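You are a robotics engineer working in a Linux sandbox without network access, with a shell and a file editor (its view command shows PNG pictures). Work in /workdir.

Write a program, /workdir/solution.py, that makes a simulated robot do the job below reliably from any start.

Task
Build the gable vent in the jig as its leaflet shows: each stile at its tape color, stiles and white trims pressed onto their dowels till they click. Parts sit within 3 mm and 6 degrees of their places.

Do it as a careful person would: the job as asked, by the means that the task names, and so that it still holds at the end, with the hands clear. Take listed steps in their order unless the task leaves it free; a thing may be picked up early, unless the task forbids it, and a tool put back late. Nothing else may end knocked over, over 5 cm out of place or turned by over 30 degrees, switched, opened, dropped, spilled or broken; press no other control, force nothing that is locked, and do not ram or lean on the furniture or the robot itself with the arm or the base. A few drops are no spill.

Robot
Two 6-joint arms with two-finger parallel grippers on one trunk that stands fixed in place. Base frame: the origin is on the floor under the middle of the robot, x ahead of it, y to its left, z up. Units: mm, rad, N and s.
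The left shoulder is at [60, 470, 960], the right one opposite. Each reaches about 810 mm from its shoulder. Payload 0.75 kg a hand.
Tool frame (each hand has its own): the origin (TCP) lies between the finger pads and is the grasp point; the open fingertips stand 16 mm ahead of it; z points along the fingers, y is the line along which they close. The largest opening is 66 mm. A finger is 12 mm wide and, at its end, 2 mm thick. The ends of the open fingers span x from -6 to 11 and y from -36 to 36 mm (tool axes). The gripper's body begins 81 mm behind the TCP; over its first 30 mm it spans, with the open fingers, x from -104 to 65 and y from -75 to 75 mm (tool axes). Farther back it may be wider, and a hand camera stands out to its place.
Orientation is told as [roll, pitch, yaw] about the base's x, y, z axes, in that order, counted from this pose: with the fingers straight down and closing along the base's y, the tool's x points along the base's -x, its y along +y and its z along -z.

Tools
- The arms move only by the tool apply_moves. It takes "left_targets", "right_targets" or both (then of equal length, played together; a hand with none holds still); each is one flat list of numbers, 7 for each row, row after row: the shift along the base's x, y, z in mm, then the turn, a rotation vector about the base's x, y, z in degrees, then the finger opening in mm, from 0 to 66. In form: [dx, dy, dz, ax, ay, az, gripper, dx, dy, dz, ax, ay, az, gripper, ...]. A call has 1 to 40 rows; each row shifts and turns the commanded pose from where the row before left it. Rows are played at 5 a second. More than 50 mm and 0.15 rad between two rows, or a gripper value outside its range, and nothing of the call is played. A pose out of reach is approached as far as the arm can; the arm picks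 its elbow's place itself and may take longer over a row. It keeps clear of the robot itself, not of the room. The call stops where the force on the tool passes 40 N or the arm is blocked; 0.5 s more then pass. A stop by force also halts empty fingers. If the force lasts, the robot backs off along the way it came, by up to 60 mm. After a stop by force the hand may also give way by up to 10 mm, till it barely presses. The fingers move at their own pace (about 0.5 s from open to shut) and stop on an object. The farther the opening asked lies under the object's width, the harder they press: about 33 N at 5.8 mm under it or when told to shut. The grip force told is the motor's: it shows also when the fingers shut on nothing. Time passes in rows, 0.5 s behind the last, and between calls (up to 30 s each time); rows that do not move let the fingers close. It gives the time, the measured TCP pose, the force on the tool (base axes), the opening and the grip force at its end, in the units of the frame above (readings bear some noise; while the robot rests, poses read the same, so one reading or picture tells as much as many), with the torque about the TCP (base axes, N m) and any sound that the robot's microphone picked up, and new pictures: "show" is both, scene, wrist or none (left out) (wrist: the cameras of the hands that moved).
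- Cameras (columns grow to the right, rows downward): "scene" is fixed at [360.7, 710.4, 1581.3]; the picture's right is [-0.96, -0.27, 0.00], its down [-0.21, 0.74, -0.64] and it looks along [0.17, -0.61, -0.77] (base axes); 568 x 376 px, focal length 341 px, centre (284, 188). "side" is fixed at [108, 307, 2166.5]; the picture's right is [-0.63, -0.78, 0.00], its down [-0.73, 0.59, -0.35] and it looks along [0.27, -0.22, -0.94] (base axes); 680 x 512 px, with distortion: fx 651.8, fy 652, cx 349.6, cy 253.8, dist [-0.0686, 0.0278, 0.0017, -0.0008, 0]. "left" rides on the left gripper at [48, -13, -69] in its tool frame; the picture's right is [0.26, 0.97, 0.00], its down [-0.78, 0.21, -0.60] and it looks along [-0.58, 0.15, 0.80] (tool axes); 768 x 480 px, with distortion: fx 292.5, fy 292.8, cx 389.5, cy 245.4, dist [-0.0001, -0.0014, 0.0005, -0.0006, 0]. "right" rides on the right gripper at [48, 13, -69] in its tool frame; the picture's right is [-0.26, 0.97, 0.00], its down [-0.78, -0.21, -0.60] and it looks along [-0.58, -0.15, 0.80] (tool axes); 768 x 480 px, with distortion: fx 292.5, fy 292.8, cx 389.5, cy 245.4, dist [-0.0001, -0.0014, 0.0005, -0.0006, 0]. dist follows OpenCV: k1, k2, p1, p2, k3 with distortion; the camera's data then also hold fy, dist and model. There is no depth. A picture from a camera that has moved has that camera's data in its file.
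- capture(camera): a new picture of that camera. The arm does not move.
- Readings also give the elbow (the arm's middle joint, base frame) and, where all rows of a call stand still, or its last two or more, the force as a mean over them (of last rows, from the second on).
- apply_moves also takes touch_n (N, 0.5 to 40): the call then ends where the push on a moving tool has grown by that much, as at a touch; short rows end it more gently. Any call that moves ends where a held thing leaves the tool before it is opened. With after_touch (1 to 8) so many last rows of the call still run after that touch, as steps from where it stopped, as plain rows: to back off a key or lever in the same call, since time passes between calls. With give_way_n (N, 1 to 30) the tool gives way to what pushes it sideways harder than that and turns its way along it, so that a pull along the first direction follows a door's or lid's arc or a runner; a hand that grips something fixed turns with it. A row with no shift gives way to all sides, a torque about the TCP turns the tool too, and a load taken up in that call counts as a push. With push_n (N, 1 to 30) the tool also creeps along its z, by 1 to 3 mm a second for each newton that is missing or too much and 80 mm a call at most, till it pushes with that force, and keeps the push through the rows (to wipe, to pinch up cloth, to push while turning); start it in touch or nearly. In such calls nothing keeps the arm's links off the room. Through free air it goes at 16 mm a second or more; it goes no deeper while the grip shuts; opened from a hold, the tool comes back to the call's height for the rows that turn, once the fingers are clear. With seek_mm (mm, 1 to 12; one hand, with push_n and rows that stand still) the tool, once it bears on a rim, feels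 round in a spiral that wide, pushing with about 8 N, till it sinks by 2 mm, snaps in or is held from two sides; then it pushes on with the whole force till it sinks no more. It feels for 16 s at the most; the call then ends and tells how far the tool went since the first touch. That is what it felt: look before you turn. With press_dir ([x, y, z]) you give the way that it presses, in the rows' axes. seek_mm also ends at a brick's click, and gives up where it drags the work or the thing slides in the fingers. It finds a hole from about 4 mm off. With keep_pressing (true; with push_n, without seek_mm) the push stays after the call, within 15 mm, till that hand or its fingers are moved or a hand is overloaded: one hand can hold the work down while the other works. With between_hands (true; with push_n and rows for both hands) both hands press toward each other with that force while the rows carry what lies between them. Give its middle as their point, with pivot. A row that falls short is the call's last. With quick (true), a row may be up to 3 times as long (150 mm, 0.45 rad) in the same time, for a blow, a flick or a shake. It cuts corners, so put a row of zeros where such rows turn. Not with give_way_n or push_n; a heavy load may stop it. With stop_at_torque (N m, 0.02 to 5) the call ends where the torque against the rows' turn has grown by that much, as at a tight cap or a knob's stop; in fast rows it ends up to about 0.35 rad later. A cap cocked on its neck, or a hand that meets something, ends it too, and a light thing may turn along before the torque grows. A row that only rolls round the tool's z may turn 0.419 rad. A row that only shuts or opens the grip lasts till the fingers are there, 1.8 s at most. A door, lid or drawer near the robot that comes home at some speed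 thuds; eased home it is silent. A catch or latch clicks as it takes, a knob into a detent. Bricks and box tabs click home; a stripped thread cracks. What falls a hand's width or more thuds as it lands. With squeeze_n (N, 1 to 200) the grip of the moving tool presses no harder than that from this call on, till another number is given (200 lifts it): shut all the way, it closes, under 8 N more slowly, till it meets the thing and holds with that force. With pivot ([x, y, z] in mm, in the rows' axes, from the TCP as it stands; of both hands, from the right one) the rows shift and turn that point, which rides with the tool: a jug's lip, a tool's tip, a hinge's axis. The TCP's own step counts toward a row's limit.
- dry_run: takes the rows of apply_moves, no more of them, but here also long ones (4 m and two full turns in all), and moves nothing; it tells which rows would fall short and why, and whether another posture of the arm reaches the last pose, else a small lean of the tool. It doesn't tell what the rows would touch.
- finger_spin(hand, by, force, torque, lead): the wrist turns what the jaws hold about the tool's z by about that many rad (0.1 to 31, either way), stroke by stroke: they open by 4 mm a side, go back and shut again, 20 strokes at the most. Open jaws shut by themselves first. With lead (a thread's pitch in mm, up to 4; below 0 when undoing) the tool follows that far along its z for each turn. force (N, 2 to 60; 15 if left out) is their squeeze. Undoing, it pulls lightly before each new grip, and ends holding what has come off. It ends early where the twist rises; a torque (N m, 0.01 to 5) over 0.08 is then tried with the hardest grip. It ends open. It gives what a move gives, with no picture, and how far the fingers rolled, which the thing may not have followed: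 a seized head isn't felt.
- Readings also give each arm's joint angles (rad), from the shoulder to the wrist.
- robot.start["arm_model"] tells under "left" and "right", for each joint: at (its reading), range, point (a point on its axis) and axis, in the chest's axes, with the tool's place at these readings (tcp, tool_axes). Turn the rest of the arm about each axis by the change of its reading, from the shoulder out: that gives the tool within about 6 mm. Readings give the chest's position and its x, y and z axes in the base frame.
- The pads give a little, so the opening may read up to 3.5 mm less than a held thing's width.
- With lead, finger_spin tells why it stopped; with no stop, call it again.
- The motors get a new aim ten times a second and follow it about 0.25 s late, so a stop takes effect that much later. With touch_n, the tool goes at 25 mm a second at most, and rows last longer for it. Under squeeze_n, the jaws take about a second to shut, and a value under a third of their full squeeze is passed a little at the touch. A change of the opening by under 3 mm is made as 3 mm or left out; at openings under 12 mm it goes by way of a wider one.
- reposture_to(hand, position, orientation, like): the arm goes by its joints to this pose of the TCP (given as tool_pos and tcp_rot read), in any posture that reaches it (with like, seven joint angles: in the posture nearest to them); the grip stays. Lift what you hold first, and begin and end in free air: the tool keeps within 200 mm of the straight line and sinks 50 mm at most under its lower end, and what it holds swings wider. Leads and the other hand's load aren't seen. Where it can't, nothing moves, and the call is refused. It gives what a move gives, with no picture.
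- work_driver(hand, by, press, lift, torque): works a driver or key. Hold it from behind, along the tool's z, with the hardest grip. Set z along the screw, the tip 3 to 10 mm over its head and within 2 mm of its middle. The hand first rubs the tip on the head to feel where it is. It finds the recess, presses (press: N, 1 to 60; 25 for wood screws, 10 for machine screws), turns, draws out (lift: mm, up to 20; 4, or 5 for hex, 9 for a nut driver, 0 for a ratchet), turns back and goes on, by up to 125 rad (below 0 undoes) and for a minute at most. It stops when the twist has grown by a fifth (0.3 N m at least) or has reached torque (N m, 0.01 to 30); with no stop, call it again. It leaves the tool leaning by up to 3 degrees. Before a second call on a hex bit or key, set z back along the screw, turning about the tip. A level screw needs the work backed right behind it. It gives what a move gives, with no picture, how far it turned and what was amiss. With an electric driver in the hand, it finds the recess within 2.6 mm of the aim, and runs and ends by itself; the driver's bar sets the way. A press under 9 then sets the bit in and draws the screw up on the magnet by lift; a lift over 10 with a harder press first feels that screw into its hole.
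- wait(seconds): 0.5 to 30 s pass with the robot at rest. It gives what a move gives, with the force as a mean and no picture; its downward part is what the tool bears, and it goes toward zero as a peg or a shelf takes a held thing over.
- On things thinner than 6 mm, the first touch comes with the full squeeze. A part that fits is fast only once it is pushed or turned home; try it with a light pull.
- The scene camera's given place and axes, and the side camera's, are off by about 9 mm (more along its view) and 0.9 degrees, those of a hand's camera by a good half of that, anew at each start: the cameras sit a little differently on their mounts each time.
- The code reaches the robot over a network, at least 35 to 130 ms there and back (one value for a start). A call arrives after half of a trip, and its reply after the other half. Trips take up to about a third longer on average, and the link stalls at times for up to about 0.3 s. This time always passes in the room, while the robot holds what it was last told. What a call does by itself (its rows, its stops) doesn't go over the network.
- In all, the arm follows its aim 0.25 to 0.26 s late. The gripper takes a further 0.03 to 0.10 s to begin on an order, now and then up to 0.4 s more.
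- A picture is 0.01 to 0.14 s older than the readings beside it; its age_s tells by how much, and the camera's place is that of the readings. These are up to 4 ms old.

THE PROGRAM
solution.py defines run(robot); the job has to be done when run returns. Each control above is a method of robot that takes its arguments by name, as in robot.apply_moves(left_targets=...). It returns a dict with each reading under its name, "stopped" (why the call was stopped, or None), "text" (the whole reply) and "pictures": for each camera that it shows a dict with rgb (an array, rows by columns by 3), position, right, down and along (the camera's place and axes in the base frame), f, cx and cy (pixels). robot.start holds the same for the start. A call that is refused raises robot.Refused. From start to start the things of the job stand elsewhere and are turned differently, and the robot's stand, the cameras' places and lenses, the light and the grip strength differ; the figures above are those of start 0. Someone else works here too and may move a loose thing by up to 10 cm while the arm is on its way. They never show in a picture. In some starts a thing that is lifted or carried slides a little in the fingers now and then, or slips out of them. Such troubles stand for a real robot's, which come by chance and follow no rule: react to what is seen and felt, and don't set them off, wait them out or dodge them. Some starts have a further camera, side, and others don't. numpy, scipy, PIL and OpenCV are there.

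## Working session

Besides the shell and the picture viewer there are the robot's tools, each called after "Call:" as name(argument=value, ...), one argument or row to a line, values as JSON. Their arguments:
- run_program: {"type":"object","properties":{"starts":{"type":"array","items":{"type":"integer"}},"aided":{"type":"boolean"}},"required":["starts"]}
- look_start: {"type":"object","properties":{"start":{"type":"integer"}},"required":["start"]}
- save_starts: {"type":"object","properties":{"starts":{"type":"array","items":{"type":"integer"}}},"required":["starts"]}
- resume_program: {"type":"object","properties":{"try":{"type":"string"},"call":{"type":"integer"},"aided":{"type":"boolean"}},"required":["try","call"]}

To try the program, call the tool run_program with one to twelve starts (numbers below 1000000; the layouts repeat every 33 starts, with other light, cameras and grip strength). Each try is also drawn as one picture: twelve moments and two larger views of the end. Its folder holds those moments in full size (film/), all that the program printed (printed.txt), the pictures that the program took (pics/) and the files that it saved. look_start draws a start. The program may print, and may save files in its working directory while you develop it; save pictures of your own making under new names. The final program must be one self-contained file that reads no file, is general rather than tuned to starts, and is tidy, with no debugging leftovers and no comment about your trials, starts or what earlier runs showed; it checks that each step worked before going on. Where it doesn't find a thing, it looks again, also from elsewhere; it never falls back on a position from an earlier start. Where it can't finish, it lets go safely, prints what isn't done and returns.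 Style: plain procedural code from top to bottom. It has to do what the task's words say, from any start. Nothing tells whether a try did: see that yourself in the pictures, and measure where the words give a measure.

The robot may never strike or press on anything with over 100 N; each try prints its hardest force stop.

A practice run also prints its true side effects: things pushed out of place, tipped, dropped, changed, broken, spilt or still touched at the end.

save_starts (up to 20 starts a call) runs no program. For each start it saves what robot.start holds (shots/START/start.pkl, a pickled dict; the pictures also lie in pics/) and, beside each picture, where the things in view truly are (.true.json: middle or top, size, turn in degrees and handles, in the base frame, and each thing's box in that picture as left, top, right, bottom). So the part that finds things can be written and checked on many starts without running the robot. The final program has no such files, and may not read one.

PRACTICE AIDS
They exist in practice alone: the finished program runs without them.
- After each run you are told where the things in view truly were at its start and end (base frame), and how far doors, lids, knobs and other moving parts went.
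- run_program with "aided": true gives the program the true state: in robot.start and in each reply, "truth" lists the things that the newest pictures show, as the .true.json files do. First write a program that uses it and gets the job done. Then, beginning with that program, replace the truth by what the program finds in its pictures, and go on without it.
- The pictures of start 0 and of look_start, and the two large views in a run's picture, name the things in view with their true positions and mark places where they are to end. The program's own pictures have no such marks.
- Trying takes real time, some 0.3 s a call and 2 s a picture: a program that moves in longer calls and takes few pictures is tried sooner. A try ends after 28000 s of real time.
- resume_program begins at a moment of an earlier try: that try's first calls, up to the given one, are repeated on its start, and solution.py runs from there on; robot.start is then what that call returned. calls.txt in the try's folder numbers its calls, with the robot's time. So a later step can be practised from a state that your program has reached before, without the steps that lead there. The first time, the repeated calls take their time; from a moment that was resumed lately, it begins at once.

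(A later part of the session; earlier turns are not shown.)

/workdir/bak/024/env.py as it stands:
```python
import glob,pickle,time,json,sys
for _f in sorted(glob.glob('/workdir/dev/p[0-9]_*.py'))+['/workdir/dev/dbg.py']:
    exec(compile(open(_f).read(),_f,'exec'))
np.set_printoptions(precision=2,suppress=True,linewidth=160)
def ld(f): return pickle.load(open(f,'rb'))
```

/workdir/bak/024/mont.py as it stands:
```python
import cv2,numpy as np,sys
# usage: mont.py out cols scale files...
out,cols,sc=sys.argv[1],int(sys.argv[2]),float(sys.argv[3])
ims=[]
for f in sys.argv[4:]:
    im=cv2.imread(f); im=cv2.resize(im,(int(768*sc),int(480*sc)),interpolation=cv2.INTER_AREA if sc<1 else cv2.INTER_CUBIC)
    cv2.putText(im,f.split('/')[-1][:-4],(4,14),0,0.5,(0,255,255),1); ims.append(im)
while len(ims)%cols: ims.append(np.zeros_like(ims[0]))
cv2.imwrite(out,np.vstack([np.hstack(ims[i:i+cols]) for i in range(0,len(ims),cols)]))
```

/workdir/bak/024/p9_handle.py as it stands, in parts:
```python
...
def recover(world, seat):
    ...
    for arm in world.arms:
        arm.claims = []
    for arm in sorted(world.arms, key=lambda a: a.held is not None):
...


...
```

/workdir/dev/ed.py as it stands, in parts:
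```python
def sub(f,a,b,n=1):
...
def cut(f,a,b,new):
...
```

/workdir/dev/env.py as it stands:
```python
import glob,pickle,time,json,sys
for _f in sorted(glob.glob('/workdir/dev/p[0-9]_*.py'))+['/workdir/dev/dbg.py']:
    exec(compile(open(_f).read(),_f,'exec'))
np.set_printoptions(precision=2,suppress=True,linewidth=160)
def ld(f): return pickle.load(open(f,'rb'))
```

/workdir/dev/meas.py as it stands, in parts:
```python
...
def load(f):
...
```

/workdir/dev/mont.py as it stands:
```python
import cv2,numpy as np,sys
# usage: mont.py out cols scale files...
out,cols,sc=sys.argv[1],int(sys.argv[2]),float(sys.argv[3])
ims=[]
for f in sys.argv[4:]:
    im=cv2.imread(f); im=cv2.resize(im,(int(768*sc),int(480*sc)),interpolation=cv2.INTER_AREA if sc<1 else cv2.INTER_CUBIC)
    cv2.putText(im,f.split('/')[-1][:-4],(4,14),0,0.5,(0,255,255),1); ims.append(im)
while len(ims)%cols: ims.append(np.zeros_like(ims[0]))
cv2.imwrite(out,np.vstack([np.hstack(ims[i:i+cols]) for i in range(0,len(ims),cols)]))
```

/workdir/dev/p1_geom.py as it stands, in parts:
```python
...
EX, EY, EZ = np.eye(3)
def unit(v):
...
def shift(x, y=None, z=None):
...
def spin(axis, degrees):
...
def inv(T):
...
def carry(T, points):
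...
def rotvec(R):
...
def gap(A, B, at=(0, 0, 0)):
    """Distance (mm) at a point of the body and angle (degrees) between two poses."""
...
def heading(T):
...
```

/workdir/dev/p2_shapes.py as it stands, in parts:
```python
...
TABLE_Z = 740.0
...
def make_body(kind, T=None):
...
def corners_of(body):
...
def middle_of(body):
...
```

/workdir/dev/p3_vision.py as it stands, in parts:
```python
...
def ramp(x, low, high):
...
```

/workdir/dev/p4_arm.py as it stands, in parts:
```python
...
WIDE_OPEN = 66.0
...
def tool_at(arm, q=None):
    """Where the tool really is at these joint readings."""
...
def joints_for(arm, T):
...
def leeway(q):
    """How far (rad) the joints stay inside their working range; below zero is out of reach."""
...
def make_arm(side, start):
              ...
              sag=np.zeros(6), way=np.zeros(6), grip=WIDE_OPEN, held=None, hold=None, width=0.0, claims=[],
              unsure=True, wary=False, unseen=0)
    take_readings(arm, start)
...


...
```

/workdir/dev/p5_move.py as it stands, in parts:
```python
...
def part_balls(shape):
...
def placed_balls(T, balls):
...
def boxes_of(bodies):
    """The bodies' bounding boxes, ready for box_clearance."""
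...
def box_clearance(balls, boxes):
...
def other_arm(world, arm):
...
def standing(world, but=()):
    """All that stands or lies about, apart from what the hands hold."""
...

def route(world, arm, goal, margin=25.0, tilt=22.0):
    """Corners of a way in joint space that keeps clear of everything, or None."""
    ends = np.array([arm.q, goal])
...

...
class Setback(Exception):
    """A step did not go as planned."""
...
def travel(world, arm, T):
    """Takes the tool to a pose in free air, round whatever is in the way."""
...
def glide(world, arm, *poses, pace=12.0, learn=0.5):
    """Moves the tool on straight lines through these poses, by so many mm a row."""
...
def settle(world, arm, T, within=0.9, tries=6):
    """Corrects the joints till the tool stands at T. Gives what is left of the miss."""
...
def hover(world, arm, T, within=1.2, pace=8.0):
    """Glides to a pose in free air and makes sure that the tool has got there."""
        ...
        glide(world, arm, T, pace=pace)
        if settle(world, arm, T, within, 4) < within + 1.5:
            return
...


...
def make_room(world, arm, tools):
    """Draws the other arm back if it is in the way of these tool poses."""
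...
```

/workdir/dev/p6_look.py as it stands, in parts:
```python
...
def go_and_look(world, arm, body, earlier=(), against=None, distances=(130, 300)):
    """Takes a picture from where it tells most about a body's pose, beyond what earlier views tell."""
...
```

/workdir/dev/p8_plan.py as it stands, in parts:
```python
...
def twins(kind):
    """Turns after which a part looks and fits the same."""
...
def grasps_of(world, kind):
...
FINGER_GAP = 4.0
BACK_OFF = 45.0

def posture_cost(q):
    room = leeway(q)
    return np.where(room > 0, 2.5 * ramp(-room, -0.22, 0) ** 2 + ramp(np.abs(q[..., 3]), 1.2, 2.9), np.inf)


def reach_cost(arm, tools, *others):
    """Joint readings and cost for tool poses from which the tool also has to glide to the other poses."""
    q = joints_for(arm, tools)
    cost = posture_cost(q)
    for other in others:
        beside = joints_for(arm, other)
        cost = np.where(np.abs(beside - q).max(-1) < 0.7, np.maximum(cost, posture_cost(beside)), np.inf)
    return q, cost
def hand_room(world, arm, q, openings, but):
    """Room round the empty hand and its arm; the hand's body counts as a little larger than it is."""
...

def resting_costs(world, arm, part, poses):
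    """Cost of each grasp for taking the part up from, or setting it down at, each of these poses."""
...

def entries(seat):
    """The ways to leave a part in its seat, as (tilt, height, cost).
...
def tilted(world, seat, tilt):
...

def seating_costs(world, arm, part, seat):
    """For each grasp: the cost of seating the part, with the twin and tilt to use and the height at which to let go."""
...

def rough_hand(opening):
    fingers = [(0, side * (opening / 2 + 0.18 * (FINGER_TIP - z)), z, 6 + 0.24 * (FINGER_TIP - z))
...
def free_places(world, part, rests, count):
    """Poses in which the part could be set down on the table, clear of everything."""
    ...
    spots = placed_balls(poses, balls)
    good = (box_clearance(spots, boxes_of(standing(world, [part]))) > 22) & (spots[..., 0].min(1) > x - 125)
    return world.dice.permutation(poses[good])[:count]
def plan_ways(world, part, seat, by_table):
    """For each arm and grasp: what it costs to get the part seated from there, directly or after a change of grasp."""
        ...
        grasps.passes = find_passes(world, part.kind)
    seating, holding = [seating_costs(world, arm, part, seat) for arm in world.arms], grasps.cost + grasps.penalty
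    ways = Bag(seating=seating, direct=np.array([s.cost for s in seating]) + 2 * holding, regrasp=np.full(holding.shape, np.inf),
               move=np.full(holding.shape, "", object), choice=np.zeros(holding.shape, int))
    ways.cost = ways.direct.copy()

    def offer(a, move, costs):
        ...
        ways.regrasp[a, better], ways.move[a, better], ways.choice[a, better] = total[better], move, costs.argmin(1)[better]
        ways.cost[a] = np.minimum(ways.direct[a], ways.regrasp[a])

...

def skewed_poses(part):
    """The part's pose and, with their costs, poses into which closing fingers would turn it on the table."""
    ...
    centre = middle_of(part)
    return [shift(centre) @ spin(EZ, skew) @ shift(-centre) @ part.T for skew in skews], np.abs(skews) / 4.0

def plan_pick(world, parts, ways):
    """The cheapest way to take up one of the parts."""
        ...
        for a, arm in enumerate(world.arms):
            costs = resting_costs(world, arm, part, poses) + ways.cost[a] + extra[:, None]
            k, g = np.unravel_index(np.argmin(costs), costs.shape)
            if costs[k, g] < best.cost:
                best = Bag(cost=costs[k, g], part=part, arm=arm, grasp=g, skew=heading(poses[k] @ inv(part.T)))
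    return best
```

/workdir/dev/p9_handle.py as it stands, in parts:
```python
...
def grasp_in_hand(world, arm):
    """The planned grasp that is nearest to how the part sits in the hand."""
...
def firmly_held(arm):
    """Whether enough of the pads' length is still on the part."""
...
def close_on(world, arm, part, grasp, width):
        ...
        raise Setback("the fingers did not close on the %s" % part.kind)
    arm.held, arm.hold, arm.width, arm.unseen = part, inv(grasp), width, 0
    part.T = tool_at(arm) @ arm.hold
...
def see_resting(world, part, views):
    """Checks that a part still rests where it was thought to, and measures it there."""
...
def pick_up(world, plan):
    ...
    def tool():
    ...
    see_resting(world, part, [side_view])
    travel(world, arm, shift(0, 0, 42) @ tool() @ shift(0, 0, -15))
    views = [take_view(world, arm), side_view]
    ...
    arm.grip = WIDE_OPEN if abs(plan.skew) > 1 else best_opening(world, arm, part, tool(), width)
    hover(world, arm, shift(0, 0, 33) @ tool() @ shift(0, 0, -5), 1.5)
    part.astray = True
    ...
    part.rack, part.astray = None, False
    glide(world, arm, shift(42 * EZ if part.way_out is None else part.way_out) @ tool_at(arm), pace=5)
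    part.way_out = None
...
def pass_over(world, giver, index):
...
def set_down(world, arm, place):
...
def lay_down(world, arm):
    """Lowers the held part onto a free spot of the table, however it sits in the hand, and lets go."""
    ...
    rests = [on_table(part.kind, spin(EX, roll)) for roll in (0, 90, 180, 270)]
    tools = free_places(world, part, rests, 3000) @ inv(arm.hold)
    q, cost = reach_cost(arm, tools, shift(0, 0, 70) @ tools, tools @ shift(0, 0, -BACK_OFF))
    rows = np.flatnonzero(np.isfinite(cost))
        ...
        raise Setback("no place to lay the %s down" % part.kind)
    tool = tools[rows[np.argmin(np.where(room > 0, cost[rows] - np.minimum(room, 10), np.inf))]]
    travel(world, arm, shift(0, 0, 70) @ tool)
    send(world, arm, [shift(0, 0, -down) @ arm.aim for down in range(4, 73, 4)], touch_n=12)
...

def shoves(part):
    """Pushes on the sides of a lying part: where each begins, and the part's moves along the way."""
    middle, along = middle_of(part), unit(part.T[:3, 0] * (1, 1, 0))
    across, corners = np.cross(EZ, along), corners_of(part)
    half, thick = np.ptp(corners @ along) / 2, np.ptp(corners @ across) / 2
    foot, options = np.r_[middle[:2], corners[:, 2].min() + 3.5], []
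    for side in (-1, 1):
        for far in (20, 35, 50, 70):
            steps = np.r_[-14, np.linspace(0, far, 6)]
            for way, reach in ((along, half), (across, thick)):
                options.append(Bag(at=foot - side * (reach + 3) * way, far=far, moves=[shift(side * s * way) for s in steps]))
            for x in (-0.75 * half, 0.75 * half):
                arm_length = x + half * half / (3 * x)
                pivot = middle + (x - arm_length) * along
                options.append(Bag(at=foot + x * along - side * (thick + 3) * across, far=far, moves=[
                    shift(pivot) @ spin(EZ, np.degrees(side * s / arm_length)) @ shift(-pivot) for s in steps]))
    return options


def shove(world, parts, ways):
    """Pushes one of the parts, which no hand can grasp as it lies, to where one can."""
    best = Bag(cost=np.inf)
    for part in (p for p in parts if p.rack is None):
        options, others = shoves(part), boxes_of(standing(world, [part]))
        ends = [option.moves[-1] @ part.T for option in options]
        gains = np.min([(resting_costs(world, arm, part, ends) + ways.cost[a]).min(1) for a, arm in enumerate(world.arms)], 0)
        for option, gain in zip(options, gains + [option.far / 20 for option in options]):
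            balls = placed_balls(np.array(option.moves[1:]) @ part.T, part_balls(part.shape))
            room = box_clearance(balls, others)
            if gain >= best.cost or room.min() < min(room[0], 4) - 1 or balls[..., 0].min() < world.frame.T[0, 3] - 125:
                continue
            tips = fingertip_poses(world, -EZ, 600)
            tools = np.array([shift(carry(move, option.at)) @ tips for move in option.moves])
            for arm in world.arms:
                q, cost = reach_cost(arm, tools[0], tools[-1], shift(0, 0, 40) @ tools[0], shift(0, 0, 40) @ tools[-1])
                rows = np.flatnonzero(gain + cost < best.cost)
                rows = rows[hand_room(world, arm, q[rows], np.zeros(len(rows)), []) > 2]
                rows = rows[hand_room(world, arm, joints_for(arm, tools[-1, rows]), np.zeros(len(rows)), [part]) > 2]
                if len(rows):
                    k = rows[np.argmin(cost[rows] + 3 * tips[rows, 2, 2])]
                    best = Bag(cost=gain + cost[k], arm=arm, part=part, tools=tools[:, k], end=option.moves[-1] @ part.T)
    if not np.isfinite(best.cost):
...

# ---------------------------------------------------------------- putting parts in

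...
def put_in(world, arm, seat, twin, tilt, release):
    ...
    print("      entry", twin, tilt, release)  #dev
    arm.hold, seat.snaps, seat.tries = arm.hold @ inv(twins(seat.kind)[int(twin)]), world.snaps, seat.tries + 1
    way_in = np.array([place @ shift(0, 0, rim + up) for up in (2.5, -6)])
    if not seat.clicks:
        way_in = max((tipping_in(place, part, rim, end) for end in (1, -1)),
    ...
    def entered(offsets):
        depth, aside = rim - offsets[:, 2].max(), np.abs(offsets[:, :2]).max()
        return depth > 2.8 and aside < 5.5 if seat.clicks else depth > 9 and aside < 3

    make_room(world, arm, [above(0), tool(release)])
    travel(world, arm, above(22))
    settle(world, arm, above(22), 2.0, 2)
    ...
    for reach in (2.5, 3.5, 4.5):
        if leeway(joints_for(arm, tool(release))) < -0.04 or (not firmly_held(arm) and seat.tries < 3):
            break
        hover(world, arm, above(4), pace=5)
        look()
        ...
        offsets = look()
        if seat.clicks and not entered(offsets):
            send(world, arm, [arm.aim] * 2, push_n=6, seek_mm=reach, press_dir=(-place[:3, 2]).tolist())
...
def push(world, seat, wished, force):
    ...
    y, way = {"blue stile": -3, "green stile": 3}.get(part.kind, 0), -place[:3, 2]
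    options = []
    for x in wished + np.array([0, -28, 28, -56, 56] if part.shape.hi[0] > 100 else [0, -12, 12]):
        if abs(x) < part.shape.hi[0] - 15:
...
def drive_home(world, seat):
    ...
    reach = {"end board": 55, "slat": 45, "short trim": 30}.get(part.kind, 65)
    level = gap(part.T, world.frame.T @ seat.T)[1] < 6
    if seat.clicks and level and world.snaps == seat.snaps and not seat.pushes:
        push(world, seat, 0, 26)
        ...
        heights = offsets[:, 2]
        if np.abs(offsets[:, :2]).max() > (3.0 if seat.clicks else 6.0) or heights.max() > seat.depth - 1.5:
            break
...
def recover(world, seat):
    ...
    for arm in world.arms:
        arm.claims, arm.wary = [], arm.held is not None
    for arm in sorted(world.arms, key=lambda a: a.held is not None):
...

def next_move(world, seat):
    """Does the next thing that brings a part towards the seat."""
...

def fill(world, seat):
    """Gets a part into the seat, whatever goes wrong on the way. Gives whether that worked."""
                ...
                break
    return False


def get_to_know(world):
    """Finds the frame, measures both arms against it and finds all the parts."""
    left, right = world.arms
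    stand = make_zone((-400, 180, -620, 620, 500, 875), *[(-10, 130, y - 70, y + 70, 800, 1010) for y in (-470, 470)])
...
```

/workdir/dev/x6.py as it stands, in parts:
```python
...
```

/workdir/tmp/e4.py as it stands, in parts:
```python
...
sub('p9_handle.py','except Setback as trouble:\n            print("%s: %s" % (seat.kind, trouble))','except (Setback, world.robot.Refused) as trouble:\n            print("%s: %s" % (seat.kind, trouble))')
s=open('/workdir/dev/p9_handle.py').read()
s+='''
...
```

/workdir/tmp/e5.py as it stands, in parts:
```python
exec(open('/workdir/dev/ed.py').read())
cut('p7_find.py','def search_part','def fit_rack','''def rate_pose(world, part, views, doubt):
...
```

```bash
cd /workdir; cat >> dev/dbg.py <<'E'
def load_world(f):
    import __main__
    w=pickle.load(open(f,'rb')); w.grasps={}; w.note=lambda *a:None; w.robot=Bag(n=0); return w
def gtxt(G,g):
    T=G.T[g]; tip=carry(T,(0,0,8)); return f"w{G.width[g]:.0f}x{tip[0]:.0f}a{np.degrees(np.arctan2(T[0,2],-T[2,2])):.0f}"
def err6(A,B): D=inv(B)@A; return np.r_[D[:3,3],np.degrees(rotvec(D))].round(1)
def all_seats(w): return [s for st in w.steps for s in st]
E
cat > tmp/t50.py <<'E'
exec(open('/workdir/dev/env.py').read())
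w=load_world('runs/028_start80/world.pkl')
print(w.frame.T[:3,3]); 
for b in w.fixtures: print(b.kind, b.T[:3,3], [ (lo,hi) for lo,hi in b.shape.boxes][:2] if not b.solid else '')
for p in w.parts:
    if not p.placed: print(p.kind,middle_of(p),heading(p.T),p.astray,p.T[:3,2])
seat=all_seats(w)[12]; part=[p for p in w.parts if not p.placed][0]
ways=plan_ways(w,part,seat,True)
print('ways',np.isfinite(ways.cost).sum(1),ways.cost.min(1))
G=grasps_of(w,part.kind)
poses,extra=skewed_poses(part)
for a,arm in enumerate(w.arms):
    c=resting_costs(w,arm,part,poses); print(arm.side,np.isfinite(c).sum(1),(c+ways.cost[a]).min(1))
    tools=np.array(poses)[:,None]@G.T
    q,cost=reach_cost(arm,tools); print(' reach',np.isfinite(cost).sum(1))
    q,cost=reach_cost(arm,tools,shift(0,0,40)@tools,tools@shift(0,0,-BACK_OFF)); print(' reach2',np.isfinite(cost).sum(1))
    for g in np.flatnonzero(np.isfinite(cost[0])): print(gtxt(G,g),q[0,g],hand_room(w,arm,q[0,g][None],G.width[g:g+1]+8,[part]))
E
python3 tmp/t50.py | cut -c1-200 | head -50
```

```text
[475.6  -73.76 740.  ]
zone [0. 0. 0.] [(array([-400., -620.,  500.]), array([180., 620., 875.])), (array([ -10., -540.,  800.]), array([ 130., -400., 1010.]))]
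frame [475.6  -73.76 740.  ] 
rack [ 478.91 -382.87  739.  ] 
leaflet [687.59  50.26 740.54] 
short trim [ 692.54 -394.16  744.65] 37.262800126889665 False [-0.01  0.01  1.  ]
ways [236 236] [2.78 3.43]
left [0 0 0 0 0] [inf inf inf inf inf]
 reach [0 0 0 0 0]
 reach2 [0 0 0 0 0]
right [0 0 0 0 0] [inf inf inf inf inf]
 reach [51 57 48 12 22]
 reach2 [51 57 48 11 22]
w40x-36a10 [ 0.07  1.07  0.84  0.1   1.04 -0.66] [-1.26]
w40x-36a10 [0.07 1.07 0.84 0.1  1.04 2.48] [-1.26]
w40x-18a10 [ 0.09  1.16  0.65  0.1   1.13 -0.63] [-1.26]
w40x-18a10 [0.09 1.16 0.65 0.1  1.13 2.51] [-1.26]
w40x-36a20 [ 0.03  0.96  1.09  0.27  0.77 -0.82] [-1.75]
w40x-36a20 [0.03 0.96 1.09 0.27 0.77 2.32] [-1.75]
w40x-18a20 [ 0.05  1.02  0.97  0.25  0.82 -0.77] [-1.74]
w40x-18a20 [0.05 1.02 0.97 0.25 0.82 2.37] [-1.74]
w40x-0a20 [ 0.07  1.09  0.83  0.23  0.89 -0.73] [-1.74]
w40x-0a20 [0.07 1.09 0.83 0.23 0.89 2.41] [-1.74]
w40x18a20 [ 0.09  1.18  0.64  0.21  0.98 -0.69] [-1.74]
w40x18a20 [0.09 1.18 0.64 0.21 0.98 2.45] [-1.74]
w40x-36a30 [-0.    0.9   1.27  0.56  0.56 -1.1 ] [-2.08]
w40x-36a30 [-0.    0.9   1.27  0.56  0.56  2.04] [-2.08]
w40x-18a30 [ 0.02  0.95  1.17  0.51  0.6  -1.03] [-2.08]
w40x-18a30 [0.02 0.95 1.17 0.51 0.6  2.11] [-2.08]
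w40x-0a30 [ 0.04  1.    1.06  0.47  0.64 -0.96] [-2.07]
w40x-0a30 [0.04 1.   1.06 0.47 0.64 2.18] [-2.07]
w40x18a30 [ 0.05  1.06  0.94  0.43  0.69 -0.9 ] [-2.07]
w40x18a30 [0.05 1.06 0.94 0.43 0.69 2.24] [-2.07]
w40x36a30 [ 0.07  1.13  0.79  0.39  0.76 -0.83] [-2.07]
w40x36a30 [0.07 1.13 0.79 0.39 0.76 2.31] [-2.07]
w40x-36a40 [-0.04  0.89  1.4   1.02  0.46 -1.56] [-2.25]
w40x-36a40 [-0.04  0.89  1.4   1.02  0.46  1.58] [-2.25]
w40x-18a40 [-0.02  0.92  1.31  0.95  0.47 -1.46] [-2.25]
w40x-18a40 [-0.02  0.92  1.31  0.95  0.47  1.68] [-2.25]
w40x0a40 [ 0.    0.97  1.22  0.87  0.48 -1.36] [-2.24]
w40x0a40 [0.   0.97 1.22 0.87 0.48 1.78] [-2.24]
w40x18a40 [0.02 1.01 1.12 0.8  0.51 1.88] [-2.24]
w40x36a40 [0.04 1.07 1.   0.72 0.54 1.98] [-2.24]
w40x-35a50 [-0.07  0.9   1.48  1.52  0.49 -2.08] [-7.74]
w40x-35a50 [-0.07  0.9   1.48  1.52  0.49  1.07] [-17.26]
w40x-17a50 [-0.05  0.93  1.4   1.47  0.47 -1.99] [-7.74]
w40x-17a50 [-0.05  0.93  1.4   1.47  0.47  1.15] [-17.26]
w40x1a50 [-0.03  0.97  1.32  1.4   0.46 -1.89] [-7.74]
w40x1a50 [-0.03  0.97  1.32  1.4   0.46  1.25] [-17.26]
w40x19a50 [-0.01  1.01  1.23  1.32  0.46  1.36] [-17.26]
```

```bash
cd /workdir; cat > tmp/t51.py <<'E'
exec(open('/workdir/dev/env.py').read())
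w=load_world(sys.argv[1])
L=w.log
# find runs of >=4 follow calls with the same goal
i=0
while i<len(L):
    j=i
    while j+1<len(L) and L[j+1][0]==L[i][0] and np.abs(L[j+1][2]-L[i][2]).max()<1e-6: j+=1
    if j-i>=int(sys.argv[2]):
        print(i,L[i][0],'goal',L[i][2])
        for k in range(i,j+1):
            s,st,g,q,aim,way,F,stop=L[k]
            print('    miss',(1000*(q-g)).round(0).astype(int),' aim-q',(1000*(aim-q)).round(0).astype(int),F.round(0))
    i=j+1
E
python3 tmp/t51.py runs/028_start66/world.pkl 6 | head -80
```

```text
401 left goal [-0.42  1.1   0.77 -0.88  0.72 -1.42]
    miss [-2  4  7 -1 -4  5]  aim-q [  6 -11 -27   2   5  -8] [-6.  3.  0.]
    miss [-1  4 -6  9  4 -3]  aim-q [  6 -33 -17  -8   0  -2] [-2.  1. -1.]
    miss [  1   7 -10   2   6   1]  aim-q [  5 -38   2  -8  -7   2] [ 3. -2. -1.]
    miss [ 2  7  2 -3 -1  3]  aim-q [ -5 -41  -5  -4  -3  -1] [ 5. -2. -1.]
    miss [ 2  6  2 -1  0  0]  aim-q [ -5 -44 -18  -1  -1  -6] [ 1. -1. -2.]
    miss [ 1  7 -8 11  5 -6]  aim-q [ -5 -34 -12  -9  -4   3] [-2.  2. -2.]
    miss [  1   3  11  -8 -10  14]  aim-q [ -6 -33 -14   1   6  -7] [ 6. -2. -0.]
    miss [ 2  6 -2  7  6 -4]  aim-q [ -7 -38 -19  -7  -2  -3] [ 0. -0. -2.]
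    miss [ 1  5  0  4  0 -1]  aim-q [ -7 -39  -8 -11  -1   3] [ 6. -3. -3.]
    miss [ 0  4  3  6  2 -5]  aim-q [ -7 -41 -10 -15  -3   7] [-0.  1. -2.]
416 left goal [-0.42  1.1   0.77 -0.87  0.72 -1.43]
    miss [-3  0  6 -2  0  1]  aim-q [  6 -10 -28   1   3  -4] [-6.  2.  1.]
    miss [-3 -1  3  0  2  3]  aim-q [  7  -9 -29   0   2  -7] [-6.  3.  2.]
    miss [  0   6 -13   6  10  -3]  aim-q [  6 -15 -14  -6 -10  -3] [-6.  1.  1.]
    miss [ 1  5  5  4 -6  1]  aim-q [ -3 -37 -12 -10   1   1] [ 5. -2. -2.]
    miss [ 0  5  1  6 -6 -2]  aim-q [ -2 -39 -24 -14   7   4] [ 3. -1. -3.]
    miss [ 0  2  5  7 -3  0]  aim-q [ -4 -29 -25  -9   4  -3] [-1.  1. -2.]
    miss [ 0  3 -1  6  5 -5]  aim-q [ -4 -31 -21 -11  -3   2] [-2.  1. -2.]
    miss [ 0  5  6 -4 -3  9]  aim-q [ -4 -35 -14  -4   1  -3] [ 5. -2. -4.]
    miss [ 0  3 -7  4  4 -5]  aim-q [  4 -35 -18  -7  -3   0] [-0. -1. -2.]
432 left goal [-0.41  1.11  0.77 -0.94  0.73 -1.37]
    miss [ 1  6  0  7  4 -2]  aim-q [ -5 -14 -20  -5  -3  -1] [-4.  2.  0.]
    miss [ 2  6  1 -1  0  3]  aim-q [ -6 -36 -21  -4  -3   2] [ 0. -0. -2.]
    miss [ 2  7 -5  3  3 -2]  aim-q [ -7 -41 -15  -5  -6  -1] [-1.  0. -2.]
    miss [  0   2  14 -12 -10  16]  aim-q [ -7 -40 -19   6   5 -12] [ 7. -2. -3.]
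    miss [ 0  2  4  8  3 -8]  aim-q [ -6 -40 -29  -5  -1  -3] [ 0.  0. -2.]
    miss [ 0  2 -2 11 -3 -6]  aim-q [  4 -29 -18 -12   2   9] [ 2. -2. -2.]
    miss [ 0  2  8 -2  2  9]  aim-q [  5 -30 -14  -5   0  -3] [ 3. -2. -2.]
    miss [-1  1  0  7  0 -6]  aim-q [  5 -30 -22 -10  -1   2] [-3. -0. -2.]
    miss [ -1   1  11  -9 -10  15]  aim-q [  6 -31 -21  -1  10 -10] [ 5. -2. -2.]
    miss [-1  2  3  6  1 -4]  aim-q [  6 -33 -31  -8   5  -4] [-1.  1. -2.]
496 left goal [-0.73  1.06  0.61 -0.29  1.22 -2.3 ]
    miss [ 1 -3  8 -2  0  1]  aim-q [ -6 -15 -10  -1  -4   0] [-4.  2. -1.]
    miss [ -1   5 -12   1  -3  -6]  aim-q [ -5 -21  -7  -3  -1   0] [ 1. -1. -2.]
    miss [-1  5  9 -3 -1  1]  aim-q [  3 -44  -9  -3   1   3] [ 5. -5. -1.]
    miss [-1  0  7  0 -1  1]  aim-q [  4 -41 -25  -1   1   2] [ 0. -0. -2.]
    miss [  0   0 -17   1  14   1]  aim-q [  3 -41  -4  -2 -14   2] [-2.  1. -2.]
    miss [  0  15 -11   1  12   1]  aim-q [  4 -23   4  -3 -13  -4] [-4.  3.  0.]
    miss [ 0 13 -7  1  1 -4]  aim-q [  4 -49   5  -3  -8   0] [ 5. -4. -1.]
    miss [ 0 10 -4  1  0 -1]  aim-q [  4 -51   6  -3  -8   6] [ 5. -6. -1.]
    miss [  0  -9  24   0 -15   5]  aim-q [  4 -37 -21  -3   8   0] [ 5. -5. -2.]
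    miss [ 0 -7  3  1 -4  2]  aim-q [  5 -15 -25  -4   6  -6] [-5.  4.  0.]
510 left goal [-0.73  1.07  0.6  -0.29  1.23 -2.3 ]
    miss [ 1 -3 -2 -4  6  6]  aim-q [ -5 -12  -6   1  -7  -3] [-1.  1.  1.]
    miss [ 1 -2  6  2 -9 -1]  aim-q [ -5 -12 -13   1   4  -5] [ 0. -1. -1.]
    miss [  1  13 -30   3  17  -7]  aim-q [ -5 -26   7  -5 -15   2] [-6.  5. -1.]
    miss [ 0 12 -1  3 -1 -3]  aim-q [ -5 -51   6  -6  -7   7] [ 5. -5. -2.]
    miss [ 0 -1 12 -1 -8  1]  aim-q [ -5 -44  -6  -4   2   4] [ 6. -6. -2.]
    miss [  0   0   9   3 -10   1]  aim-q [ -4  -8 -30  -4  11  -4] [-1.  1. -1.]
    miss [0 0 3 2 1 0]  aim-q [ -4  -8 -28  -5   5  -4] [-5.  5. -2.]
    miss [ 0 -3 -2  3  1 -3]  aim-q [ -4 -25 -24  -7   3  -1] [-2.  1. -1.]
    miss [ 0  2  0 -3 -2  2]  aim-q [ -4  -8 -12  -3   5   2] [1. 0. 0.]
```

```bash
cd /workdir; python3 dev/mont.py tmp/m.jpg 2 0.8 runs/028_start95/v189* runs/028_start95/v198* runs/028_start95/v199* runs/028_start95/v211*; sed -n 80,163p dev/p2_shapes.py
```

```text
def frame_shape():
    blocks = [(box(-150, 150, *y, 0, FRAME_H), WOOD) for y in ((-105, -66), (66, 105))]
    blocks += [(box(*x, -66, 66, 0, FRAME_H), WOOD) for x in ((-150, -110), (110, 150))]
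    blocks += [(dowel(x, y, FRAME_H, 14.0), PINE) for x in (-100, 60) for y in (-DOWEL_Y, DOWEL_Y)]
    hidden = [box(-110.2, 110.2, -66.2, 66.2, 0, FRAME_H - 6)]
    for sx in (-1, 1):
        for sy in (-1, 1):
            hidden.append(box(sx * 110, sx * 167, sy * 104.9, sy * 122, -1, 10))
            hidden.append(box(sx * 149.9, sx * 167, sy * 68, sy * 122, -1, 10))
    tapes = [(patch(-45, 5, s * 80, s * 103, FRAME_H), EZ, c) for s, c in ((-1, BLUE), (1, GREEN))]
    return build_shape(blocks, tapes, hidden, bevel=0.8)


def stile_shape(colour):
    """The slots face +y on the blue stile and -y on the green one."""
    s = 1 if colour == BLUE else -1
    slope = np.tan(np.radians(SLAT_LEAN))
    walls = [[(-135, 0), (-135, 44)]]
    for x, half, lean, flare in ([(-END_SLOT_X, 6.5, 0, 2.0)] + [(x, 5.85, slope, 2.6) for x in SLOT_X]
                                 + [(END_SLOT_X, 6.5, 0, 2.0)]):
        for side in (-1, 1):
            foot = x + side * half
            walls.append([(foot, 0), (foot - 40 * lean, 40), (foot - 44 * lean + side * flare, 44)])
    walls.append([(135, 0), (135, 44)])
    blocks = [(box(-135, 135, -11 * s, 5 * s, 0, STILE_H), WOOD)]
    for left, right in zip(walls[::2], walls[1::2]):
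        blocks.append((np.array([(x, y * s, z) for x, z in left + right for y in (5, 11)], float), WOOD))
    blocks += [(dowel(x, -3 * s, STILE_H), PINE) for x in (-80, 80)]
    side = [(x, -11 * s, z) for x, z in ((-45, 21), (5, 21), (5, 43), (-45, 43))]
    tapes = [(patch(-45, 5, -10.5 * s, 4.5 * s, STILE_H), EZ, colour), (side, -s * EY, colour)]
    return build_shape(blocks, tapes)


def plain_shape(length, width, height, stuff, dowels=()):
    blocks = [(box(-length / 2, length / 2, -width / 2, width / 2, 0, height), stuff)]
    return build_shape(blocks + [(dowel(x, 0, height), PINE) for x in dowels], bevel=0.8)


def rack_shape():
    blocks = [(box(-55, 55, -125, 125, 0, 6), WOOD)]
    for x in (-42, 42):
        blocks += [(box(x - 6, x + 6, max(y - 12, -125), min(y + 12, 125), 6, 20), WOOD) for y in range(-119, 120, 34)]
    return build_shape(blocks)


def leaflet_shape():
    """The printed sheet leans back; its origin is the middle of its lower edge."""
    shape = build_shape([(np.array([(x, y + d, z) for x in (-210, 210) for y, z in ((0, 2), (151, 264)) for d in (0, 3)]), WHITE)])
    shape.boxes = [(np.array([-210, 0.57 * z, 0]), np.array([210, 195, z + 38])) for z in range(0, 230, 38)]
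    return shape


SHAPES = {
    "rack": rack_shape(),
    "leaflet": leaflet_shape(),
    "frame": frame_shape(),
    "blue stile": stile_shape(BLUE),
    "green stile": stile_shape(GREEN),
    "end board": plain_shape(147, 12, 44, WOOD, (-35, 35)),
    "slat": plain_shape(146, 8, 49, WOOD),
    "long trim": plain_shape(278, 40, 18, WHITE),
    "short trim": plain_shape(122, 40, 18, WHITE),
}


def make_body(kind, T=None):
    return Bag(kind=kind, shape=SHAPES[kind], T=np.eye(4) if T is None else T.copy(), solid=True, placed=False,
               astray=False, rack=None, way_out=None)


def make_zone(*boxes):
    """A room to keep out of, given as (x0, x1, y0, y1, z0, z1) boxes."""
    return Bag(kind="zone", T=np.eye(4), solid=False,
               shape=Bag(boxes=[(np.array(b[::2], float), np.array(b[1::2], float)) for b in boxes]))


def corners_of(body):
    return carry(body.T, box(*np.column_stack([body.shape.lo, body.shape.hi]).ravel()))


def middle_of(body):
    return carry(body.T, (body.shape.lo + body.shape.hi) / 2)
```

View /workdir/tmp/m.jpg

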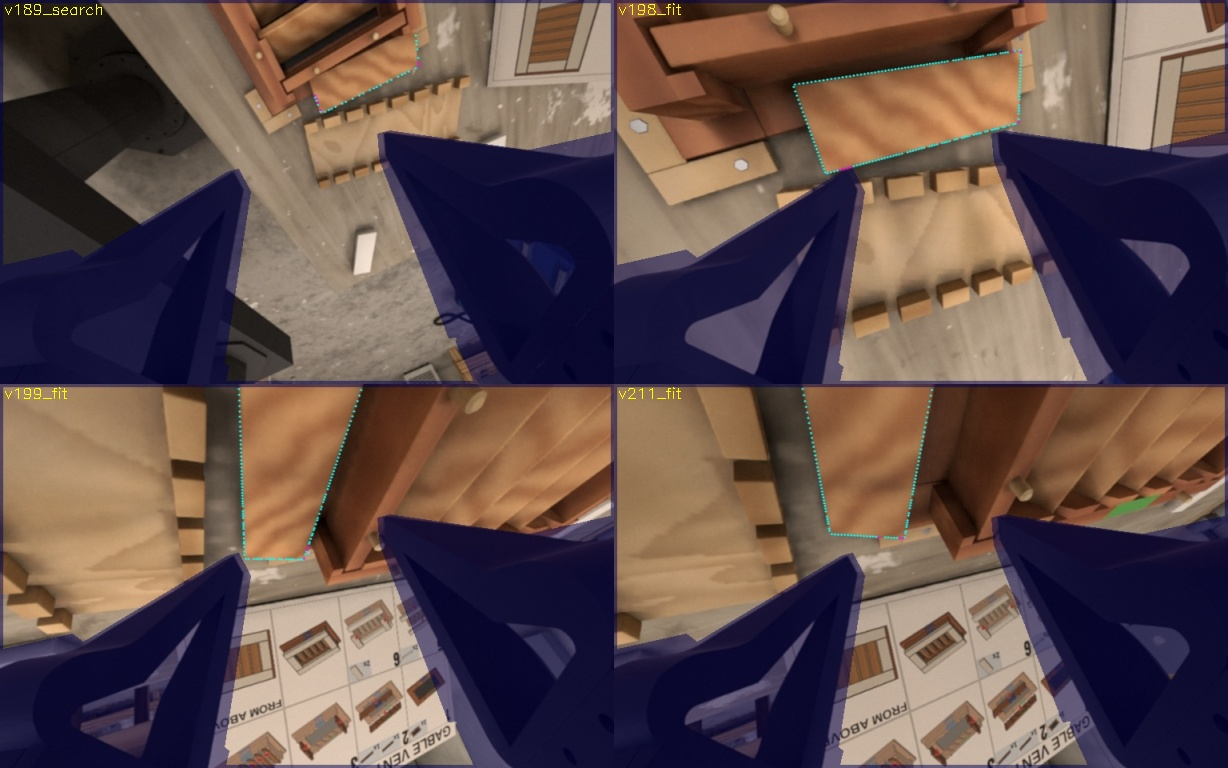

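```bash
cd /workdir; cat dev/ed.py; cat > tmp/e60.py <<'E'
exec(open('dev/ed.py').read())
# ---- moving
sub('dev/p5_move.py','''        if settle(world, arm, T, within, 4) < within + 1.5:''','''        if settle(world, arm, T, within, 4) < within + 3.5:''')
sub('dev/p5_move.py','''def route(world, arm, goal, margin=25.0, tilt=22.0):
    """Corners of a way in joint space that keeps clear of everything, or None."""''','''def table_edge(world):
    return world.frame.T[0, 3] - 125


def route(world, arm, goal, margin=25.0, tilt=22.0):
    """Corners of a way in joint space that keeps clear of everything, and a load over the table; or None."""''')
sub('dev/p5_move.py','''            return False
        away =''','''            return False
        if arm.held is not None and margin > 20:
            x = (np.concatenate([end_tools, tools]) @ arm.hold)[:, 0, 3]
            if x.min() < min(x[0] - 10, x[1] - 10, table_edge(world) + 10):
                return False
        away =''')
# ---- planning
sub('dev/p8_plan.py','''def posture_cost(q):
    room = leeway(q)
    return np.where(room > 0, 2.5 * ramp(-room, -0.22, 0) ** 2 + ramp(np.abs(q[..., 3]), 1.2, 2.9), np.inf)


def reach_cost(arm, tools, *others):''','''def posture_cost(q, slack):
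    """Joints near their ends cost, and so does a stretched elbow, at which the arm is hard to steer."""
    room = leeway(q)
    cost = 2.5 * ramp(-room, -0.22, 0) ** 2 + ramp(np.abs(q[..., 3]), 1.2, 2.9) + 1.5 * ramp(-q[..., 2], -0.95, -0.42)
    return np.where(room > -slack, cost, np.inf)


def reach_cost(arm, tools, *others, slack=0.0):''')
sub('dev/p8_plan.py','cost = posture_cost(q)\n','cost = posture_cost(q, slack)\n')
sub('dev/p8_plan.py','posture_cost(beside))','posture_cost(beside, slack))')
cut('dev/p8_plan.py','def resting_costs(','def entries(','''def raised(tools, height):
    """Tool poses moved upwards without moving across the pads."""
    closing = tools[..., :3, 1]
    moved = tools.copy()
    moved[..., :3, 3] += height * unit(EZ - closing * closing[..., 2:])
    return moved


def resting_costs(world, arm, part, poses, tight=False):
    """Cost of each grasp for taking the part up from, or setting it down at, each of these poses.

    A tight grasp, on the way to which the fingers may brush something, is a last resort."""
    grasps = grasps_of(world, part.kind)
    tools = np.array(poses)[:, None] @ grasps.T
    q, cost = reach_cost(arm, tools, raised(tools, 40), tools @ shift(0, 0, -BACK_OFF))
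    ok = np.isfinite(cost) & (tools[..., 2, 2] < -0.2) & (np.abs(tools[..., 2, 1]) < 0.6)
    openings = np.broadcast_to(np.minimum(grasps.width + 2 * FINGER_GAP, WIDE_OPEN), ok.shape)
    room, least = np.full(ok.shape, np.inf), -3.0 if tight else 0.3
    for height in (0, 14, 30):
        room[ok] = np.minimum(room[ok], hand_room(world, arm, joints_for(arm, raised(tools[ok], height)), openings[ok], [part]))
        ok &= room > least
    return np.where(ok, cost + 1.5 * ramp(-room, -2.2, 0) + (room < 0.3) * (50 + 3 * ramp(-room, 0, 3)), np.inf)


''')
cut('dev/p8_plan.py','def seating_costs(','def rough_hand(','''def seating_costs(world, arm, part, seat, grasps, slack=0.0):
    """For each grasp: the cost of seating the part, with the twin and tilt to use and the height at which to let go."""
    best = Bag(cost=np.full(len(grasps.T), np.inf), entry=np.zeros((len(grasps.T), 3)))
    for k, twin in enumerate(twins(part.kind)):
        for tilt, height, extra in entries(seat):
            place = tilted(world, seat, tilt)
            tools, over = (place @ shift(0, 0, h) @ twin @ grasps.T for h in (height, seat.depth + 10))
            q, cost = reach_cost(arm, tools, over, tools @ shift(0, 0, -BACK_OFF), slack=slack)
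            rows = np.flatnonzero((cost + extra < best.cost) & (tools[:, :3, 2] @ place[:3, 2] < 3 * slack - 0.2))
            room = hand_room(world, arm, q[rows], grasps.width[rows] + 6, [part])
            cost[rows] += extra + 4 * ramp(-room, -1, 1)
            rows = rows[(room > 1 - 80 * slack) & (cost[rows] < best.cost[rows])]
            best.cost[rows], best.entry[rows] = cost[rows], (k, tilt, height)
    return best


''')
sub('dev/p8_plan.py','''    seating, holding = [seating_costs(world, arm, part, seat) for arm in world.arms], grasps.cost + grasps.penalty
    ways = Bag(seating=seating, direct=np.array([s.cost for s in seating]) + 2 * holding, regrasp=np.full(holding.shape, np.inf),
               move=np.full(holding.shape, "", object), choice=np.zeros(holding.shape, int))
    ways.cost = ways.direct.copy()
''','''    holding = grasps.cost + grasps.penalty
    direct = np.array([seating_costs(world, arm, part, seat, grasps).cost for arm in world.arms]) + 2 * holding
    ways = Bag(cost=direct.copy(), holding=holding, regrasp=np.full(holding.shape, np.inf),
               move=np.full(holding.shape, "", object), choice=np.zeros(holding.shape, int))
''')
sub('dev/p8_plan.py','np.minimum(ways.direct[a], ways.regrasp[a])','np.minimum(direct[a], ways.regrasp[a])')
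sub('dev/p8_plan.py','(spots[..., 0].min(1) > x - 125)','(spots[..., 0].min(1) > table_edge(world))')
sub('dev/p8_plan.py','''def skewed_poses(part):''','''def above_table(part):
    """The part's pose, lifted if it was measured as lying lower than the table."""
    return shift(0, 0, max(0, TABLE_Z - corners_of(part)[:, 2].min())) @ part.T


def skewed_poses(part):''')
sub('dev/p8_plan.py','@ shift(-centre) @ part.T for skew in skews]','@ shift(-centre) @ above_table(part) for skew in skews]')
sub('dev/p8_plan.py','resting_costs(world, arm, part, poses) + ways.cost[a] + extra','resting_costs(world, arm, part, poses, True) + ways.cost[a] + extra')
# ---- handling
sub('dev/p9_handle.py','arm.held, arm.hold, arm.width, arm.unseen = part, inv(grasp), width, 0','arm.held, arm.hold, arm.width, arm.unseen, arm.misses = part, inv(grasp), width, 0, 0')
sub('dev/p4_arm.py','unsure=True, wary=False, unseen=0)','unsure=True, unseen=0, misses=0)')
sub('dev/p9_handle.py','travel(world, arm, shift(0, 0, 42) @ tool() @ shift(0, 0, -15))','travel(world, arm, raised(tool(), 42) @ shift(0, 0, -15))')
sub('dev/p9_handle.py','hover(world, arm, shift(0, 0, 33) @ tool() @ shift(0, 0, -5), 1.5)','hover(world, arm, raised(tool(), 33) @ shift(0, 0, -5), 1.5)')
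sub('dev/p9_handle.py','glide(world, arm, shift(42 * EZ if part.way_out is None else part.way_out) @ tool_at(arm), pace=5)','glide(world, arm, raised(tool_at(arm), 42) if part.way_out is None else shift(part.way_out) @ tool_at(arm), pace=5)')
sub('dev/p9_handle.py','''    tools = free_places(world, part, rests, 3000) @ inv(arm.hold)
    q, cost = reach_cost(arm, tools, shift(0, 0, 70) @ tools, tools @ shift(0, 0, -BACK_OFF))''','''    tools = shift(0, 0, 10) @ free_places(world, part, rests, 3000) @ inv(arm.hold)
    q, cost = reach_cost(arm, tools, shift(0, 0, 60) @ tools, tools @ shift(0, 0, -BACK_OFF))''')
sub('dev/p9_handle.py','np.minimum(room, 10), np.inf))]]\n    travel(world, arm, shift(0, 0, 70) @ tool)','np.minimum(room, 15), np.inf))]]\n    travel(world, arm, shift(0, 0, 60) @ tool)')
cut('dev/p9_handle.py','def shoves(part):','# ---------------------------------------------------------------- putting parts in','''def shoves(part):
    """Pushes on the sides of a lying part: where the fingertips meet it, and the part's moves along the way."""
    middle, along = middle_of(part), unit(part.T[:3, 0] * (1, 1, 0))
    across, corners = np.cross(EZ, along), corners_of(part)
    half, thick = np.ptp(corners @ along) / 2, np.ptp(corners @ across) / 2

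    def foot(spot, way):
        """A point just outside the part's side, a little over its underside there."""
        line = spot + 6 * way + np.arange(-80.0, 40)[:, None] * EZ
        local = carry(inv(part.T), line)
        within = ((local > part.shape.lo) & (local < part.shape.hi)).all(1)
        return np.r_[spot[:2], line[within, 2].min(initial=middle[2]) + 3] - 3 * way

    options = []
    for side in (-1, 1):
        for far in (20, 35, 50, 70, 95, 125, 160):
            steps = np.r_[-14, np.linspace(0, far, 6)]
            for way, reach in ((side * along, half), (side * across, thick)):
                options.append(Bag(at=foot(middle - reach * way, way), far=far, moves=[shift(s * way) for s in steps]))
            for x in (-0.75 * half, 0.75 * half) if far < half else ():
                lever = x + half * half / (3 * x)
                pivot = middle + (x - lever) * along
                options.append(Bag(at=foot(middle + x * along - side * thick * across, side * across), far=far, moves=[
                    shift(pivot) @ spin(EZ, np.degrees(side * s / lever)) @ shift(-pivot) for s in steps]))
    return options


def plan_shove(world, part, ways):
    """The best push that brings a part to where a hand can grasp it, or at least to a freer or nearer place."""
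    start, others, best = above_table(part), boxes_of(standing(world, [part])), Bag(cost=np.inf)
    options = shoves(make_body(part.kind, start))
    ends = [option.moves[-1] @ start for option in options]
    gains = np.min([(resting_costs(world, arm, part, ends) + ways.cost[a]).min(1) for a, arm in enumerate(world.arms)], 0)
    for option, gain in zip(options, gains):
        poses = np.array(option.moves[1:]) @ start
        room = box_clearance(placed_balls(poses, part_balls(part.shape)), others)
        away = np.min([np.linalg.norm(poses[:, :2, 3] - arm.shoulder[:2], axis=1) for arm in world.arms], 0)
        hindrance = np.maximum(30 - room, 0) + np.maximum(away - 560, 0) / 5
        gain = min(gain, 100 + hindrance[-1] if hindrance[-1] < hindrance[0] - 4 else np.inf) + option.far / 20
        if gain >= best.cost or room.min() < min(room[0], 4) - 2 or poses[-1, 0, 3] < min(table_edge(world) + 45, start[0, 3]):
            continue
        tips = fingertip_poses(world, -EZ, 800)
        tools = np.array([shift(carry(move, option.at)) @ tips for move in option.moves])
        for arm in world.arms:
            q, cost = reach_cost(arm, tools[3], *tools[[0, -1]], *(shift(0, 0, 40) @ tools[[0, -1]]))
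            rows = np.flatnonzero(gain + cost < best.cost)
            for step, but in [(tools[0], []), (shift(0, 0, 25) @ tools[0], [])] + [(step, [part]) for step in tools[1:]]:
                rows = rows[hand_room(world, arm, joints_for(arm, step[rows]), np.zeros(len(rows)), but) > 1.5]
            if len(rows):
                k = rows[np.argmin(cost[rows] + 3 * tips[rows, 2, 2])]
                best = Bag(cost=gain + cost[k], arm=arm, part=part, tools=tools[:, k], start=start, move=option.moves[-1])
    return best


def shove(world, plan):
    arm, part = plan.arm, plan.part
    print("  shove", arm.side, plan.cost, middle_of(part), heading(part.T), "->", (plan.move @ plan.start)[:3, 3], heading(plan.move @ plan.start))  #dev
    arm.grip = WIDE_OPEN
    make_room(world, arm, plan.tools)
    views = [go_and_look(world, arm, part, distances=(130, 220))]
    see_resting(world, part, [go_and_look(world, arm, part, views, distances=(130, 220))] + views)
    tools = shift(part.T[:3, 3] - plan.start[:3, 3]) @ plan.tools
    arm.grip = 0
    travel(world, arm, shift(0, 0, 40) @ tools[0])
    hover(world, arm, tools[0], 1.5, pace=5)
    part.astray = True
    glide(world, arm, *tools[1:], pace=4)
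    part.T = plan.move @ part.T
    clear = tools[-1].copy()
    clear[:3, 3] += 6 * unit(tools[-2, :3, 3] - clear[:3, 3])
    glide(world, arm, clear, shift(0, 0, 45) @ clear, pace=6)
    find_again(world, part)


''')
sub('dev/p9_handle.py','''        depth, aside = rim - offsets[:, 2].max(), np.abs(offsets[:, :2]).max()
        return depth > 2.8 and aside < 5.5 if seat.clicks else depth > 9 and aside < 3
''','''        depth, aside = rim - offsets[:, 2].max(), np.abs(offsets[:, :2]).max()
        if not seat.clicks:
            return depth > 9 and aside < 3
        return (depth > 2.8 and aside < 5.5) or (depth > deepest / 2 - 0.3 and aside < 2.2)
''')
sub('dev/p9_handle.py','''    way_in = np.array([place @ shift(0, 0, rim + up) for up in (2.5, -6)])
''','''    deepest = rim - part.shape.hi[1] * np.sin(np.radians(abs(tilt)))
    way_in = np.array([place @ shift(0, 0, rim + up) for up in (2.5, -min(6, deepest + 2.5))])
''')
sub('dev/p9_handle.py','''        if seat.clicks and not entered(offsets):''','''        if seat.clicks and abs(tilt) < 15 and not entered(offsets):''')
sub('dev/p9_handle.py','''        if leeway(joints_for(arm, tool(release))) < -0.04 or (not firmly_held(arm) and seat.tries < 3):
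            break
''','''        if leeway(joints_for(arm, tool(release))) < -0.04 or (not firmly_held(arm) and seat.tries < 3):
            raise Setback("the %s has shifted in the hand" % part.kind)
''')
sub('dev/p9_handle.py','''    arm.hold, seat.snaps, seat.tries = arm.hold @ inv(twins(seat.kind)[int(twin)]), world.snaps, seat.tries + 1
''','''    arm.hold, arm.misses = arm.hold @ inv(twins(seat.kind)[int(twin)]), arm.misses + 1
    seat.snaps, seat.tries = world.snaps, seat.tries + 1
''')
sub('dev/p9_handle.py','''    options = []
    for x in wished''','''    options, roll = [], (inv(place) @ part.T)[2, 1]
    y += 11 * np.sign(roll) * (abs(roll) > 0.1 and "trim" in part.kind)
    for x in wished''')
sub('dev/p9_handle.py','''    level = gap(part.T, world.frame.T @ seat.T)[1] < 6
''','''    level = gap(part.T, world.frame.T @ seat.T)[1] < 4
''')
sub('dev/p9_handle.py','''heights.max() > seat.depth - 1.5:''','''heights.max() > seat.depth - (0.5 if seat.clicks else 1.5):''')
sub('dev/p9_handle.py','arm.claims, arm.wary = [], arm.held is not None','arm.claims = []')
cut('dev/p9_handle.py','def next_move(','def fill(','''def plan_taking(world, parts, seat):
    """The plan for a part that lies about: to take it up, or first to shove it."""
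    for by_table in (False, True):
        ways = plan_ways(world, parts[0], seat, by_table)
        plan = plan_pick(world, parts, ways)
        if plan.cost < 11:
            break
    shoving = [plan_shove(world, part, ways) for part in parts if plan.cost > 45 and part.rack is None]
    return min([plan] + shoving, key=lambda p: p.cost)


def plan_holding(world, arm, seat):
    """The plan for the part in the hand: to put it in as it is held, or first to change the grasp."""
    at = world.arms.index(arm), grasp_in_hand(world, arm)
    seating = seating_costs(world, arm, arm.held, seat, Bag(T=inv(arm.hold)[None], width=np.array([arm.width])), 0.03)
    for by_table in (False, True):
        ways = plan_ways(world, arm.held, seat, by_table)
        direct = seating.cost[0] + 2 * ways.holding[at] + 5 * arm.misses ** 2 + 20 * (not firmly_held(arm))
        if min(direct, ways.regrasp[at]) < 11:
            break
    plan = Bag(cost=min(direct, ways.regrasp[at]), arm=arm, grasp=at[1], entry=seating.entry[0], choice=ways.choice[at], places=ways.places)
    plan.step = "put in" if direct <= ways.regrasp[at] else ways.move[at]
    return plan


def next_move(world, seat):
    """Does the next thing that brings a part towards the seat."""
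    if seat.part is not None:
        return drive_home(world, seat)
    parts = [p for p in world.parts if p.kind == seat.kind and not p.placed and not p.astray]
    arm = next((a for a in world.arms if a.held is not None), None)
    if arm is None and not parts:
        raise Setback("no %s is found" % seat.kind)
    plan = plan_taking(world, parts, seat) if arm is None else plan_holding(world, arm, seat)
    if not np.isfinite(plan.cost):
        if arm is not None:
            lay_down(world, arm)
        raise Setback("no way found to bring the %s to its seat" % seat.kind)
    if plan.step == "shove":
        return shove(world, plan)
    print("  plan", seat.kind, plan.arm.side, gtxt(grasps_of(world, seat.kind), plan.grasp), round(plan.cost, 1), plan.step, world.robot.n)  #dev
    world.trying = [(other_arm(world, arm), plan.choice) if plan.step == "pass" else (plan.arm, plan.grasp)]
    if plan.step == "pick up":
        pick_up(world, plan)
    elif plan.step == "put in":
        put_in(world, arm, seat, *plan.entry)
    elif plan.step == "pass":
        pass_over(world, arm, plan.choice)
    else:
        set_down(world, arm, plan.places[plan.choice])


''')
sub('dev/p9_handle.py','best = Bag(cost=gain + cost[k], arm=arm,','best = Bag(step="shove", cost=gain + cost[k], arm=arm,')
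sub('dev/p8_plan.py','best = Bag(cost=costs[k, g], part=part,','best = Bag(step="pick up", cost=costs[k, g], part=part,')
E
python3 tmp/e60.py && dev/rs.sh - dev/x6.py
```

```text
def sub(f,a,b,n=1):
    f='/workdir/dev/'+f; s=open(f).read(); assert a in s,(f,a); open(f,'w').write(s.replace(a,b,n))
def cut(f,a,b,new):
    f='/workdir/dev/'+f; s=open(f).read(); i=s.index(a); j=s.index(b,i+1) if b else len(s); open(f,'w').write(s[:i]+new+s[j:])Traceback (most recent call last):
  File "/workdir/tmp/e60.py", line 3, in <module>
    sub('dev/p5_move.py','''        if settle(world, arm, T, within, 4) < within + 1.5:''','''        if settle(world, arm, T, within, 4) < within + 3.5:''')
    ~~~^^^^^^^^^^^^^^^^^^^^^^^^^^^^^^^^^^^^^^^^^^^^^^^^^^^^^^^^^^^^^^^^^^^^^^^^^^^^^^^^^^^^^^^^^^^^^^^^^^^^^^^^^^^^^^^^^^^^^^^^^^^^^^^^^^^^^^^^^^^^^^^^^^^^^^
  File "<string>", line 2, in sub
FileNotFoundError: [Errno 2] No such file or directory: '/workdir/dev/dev/p5_move.py'
```

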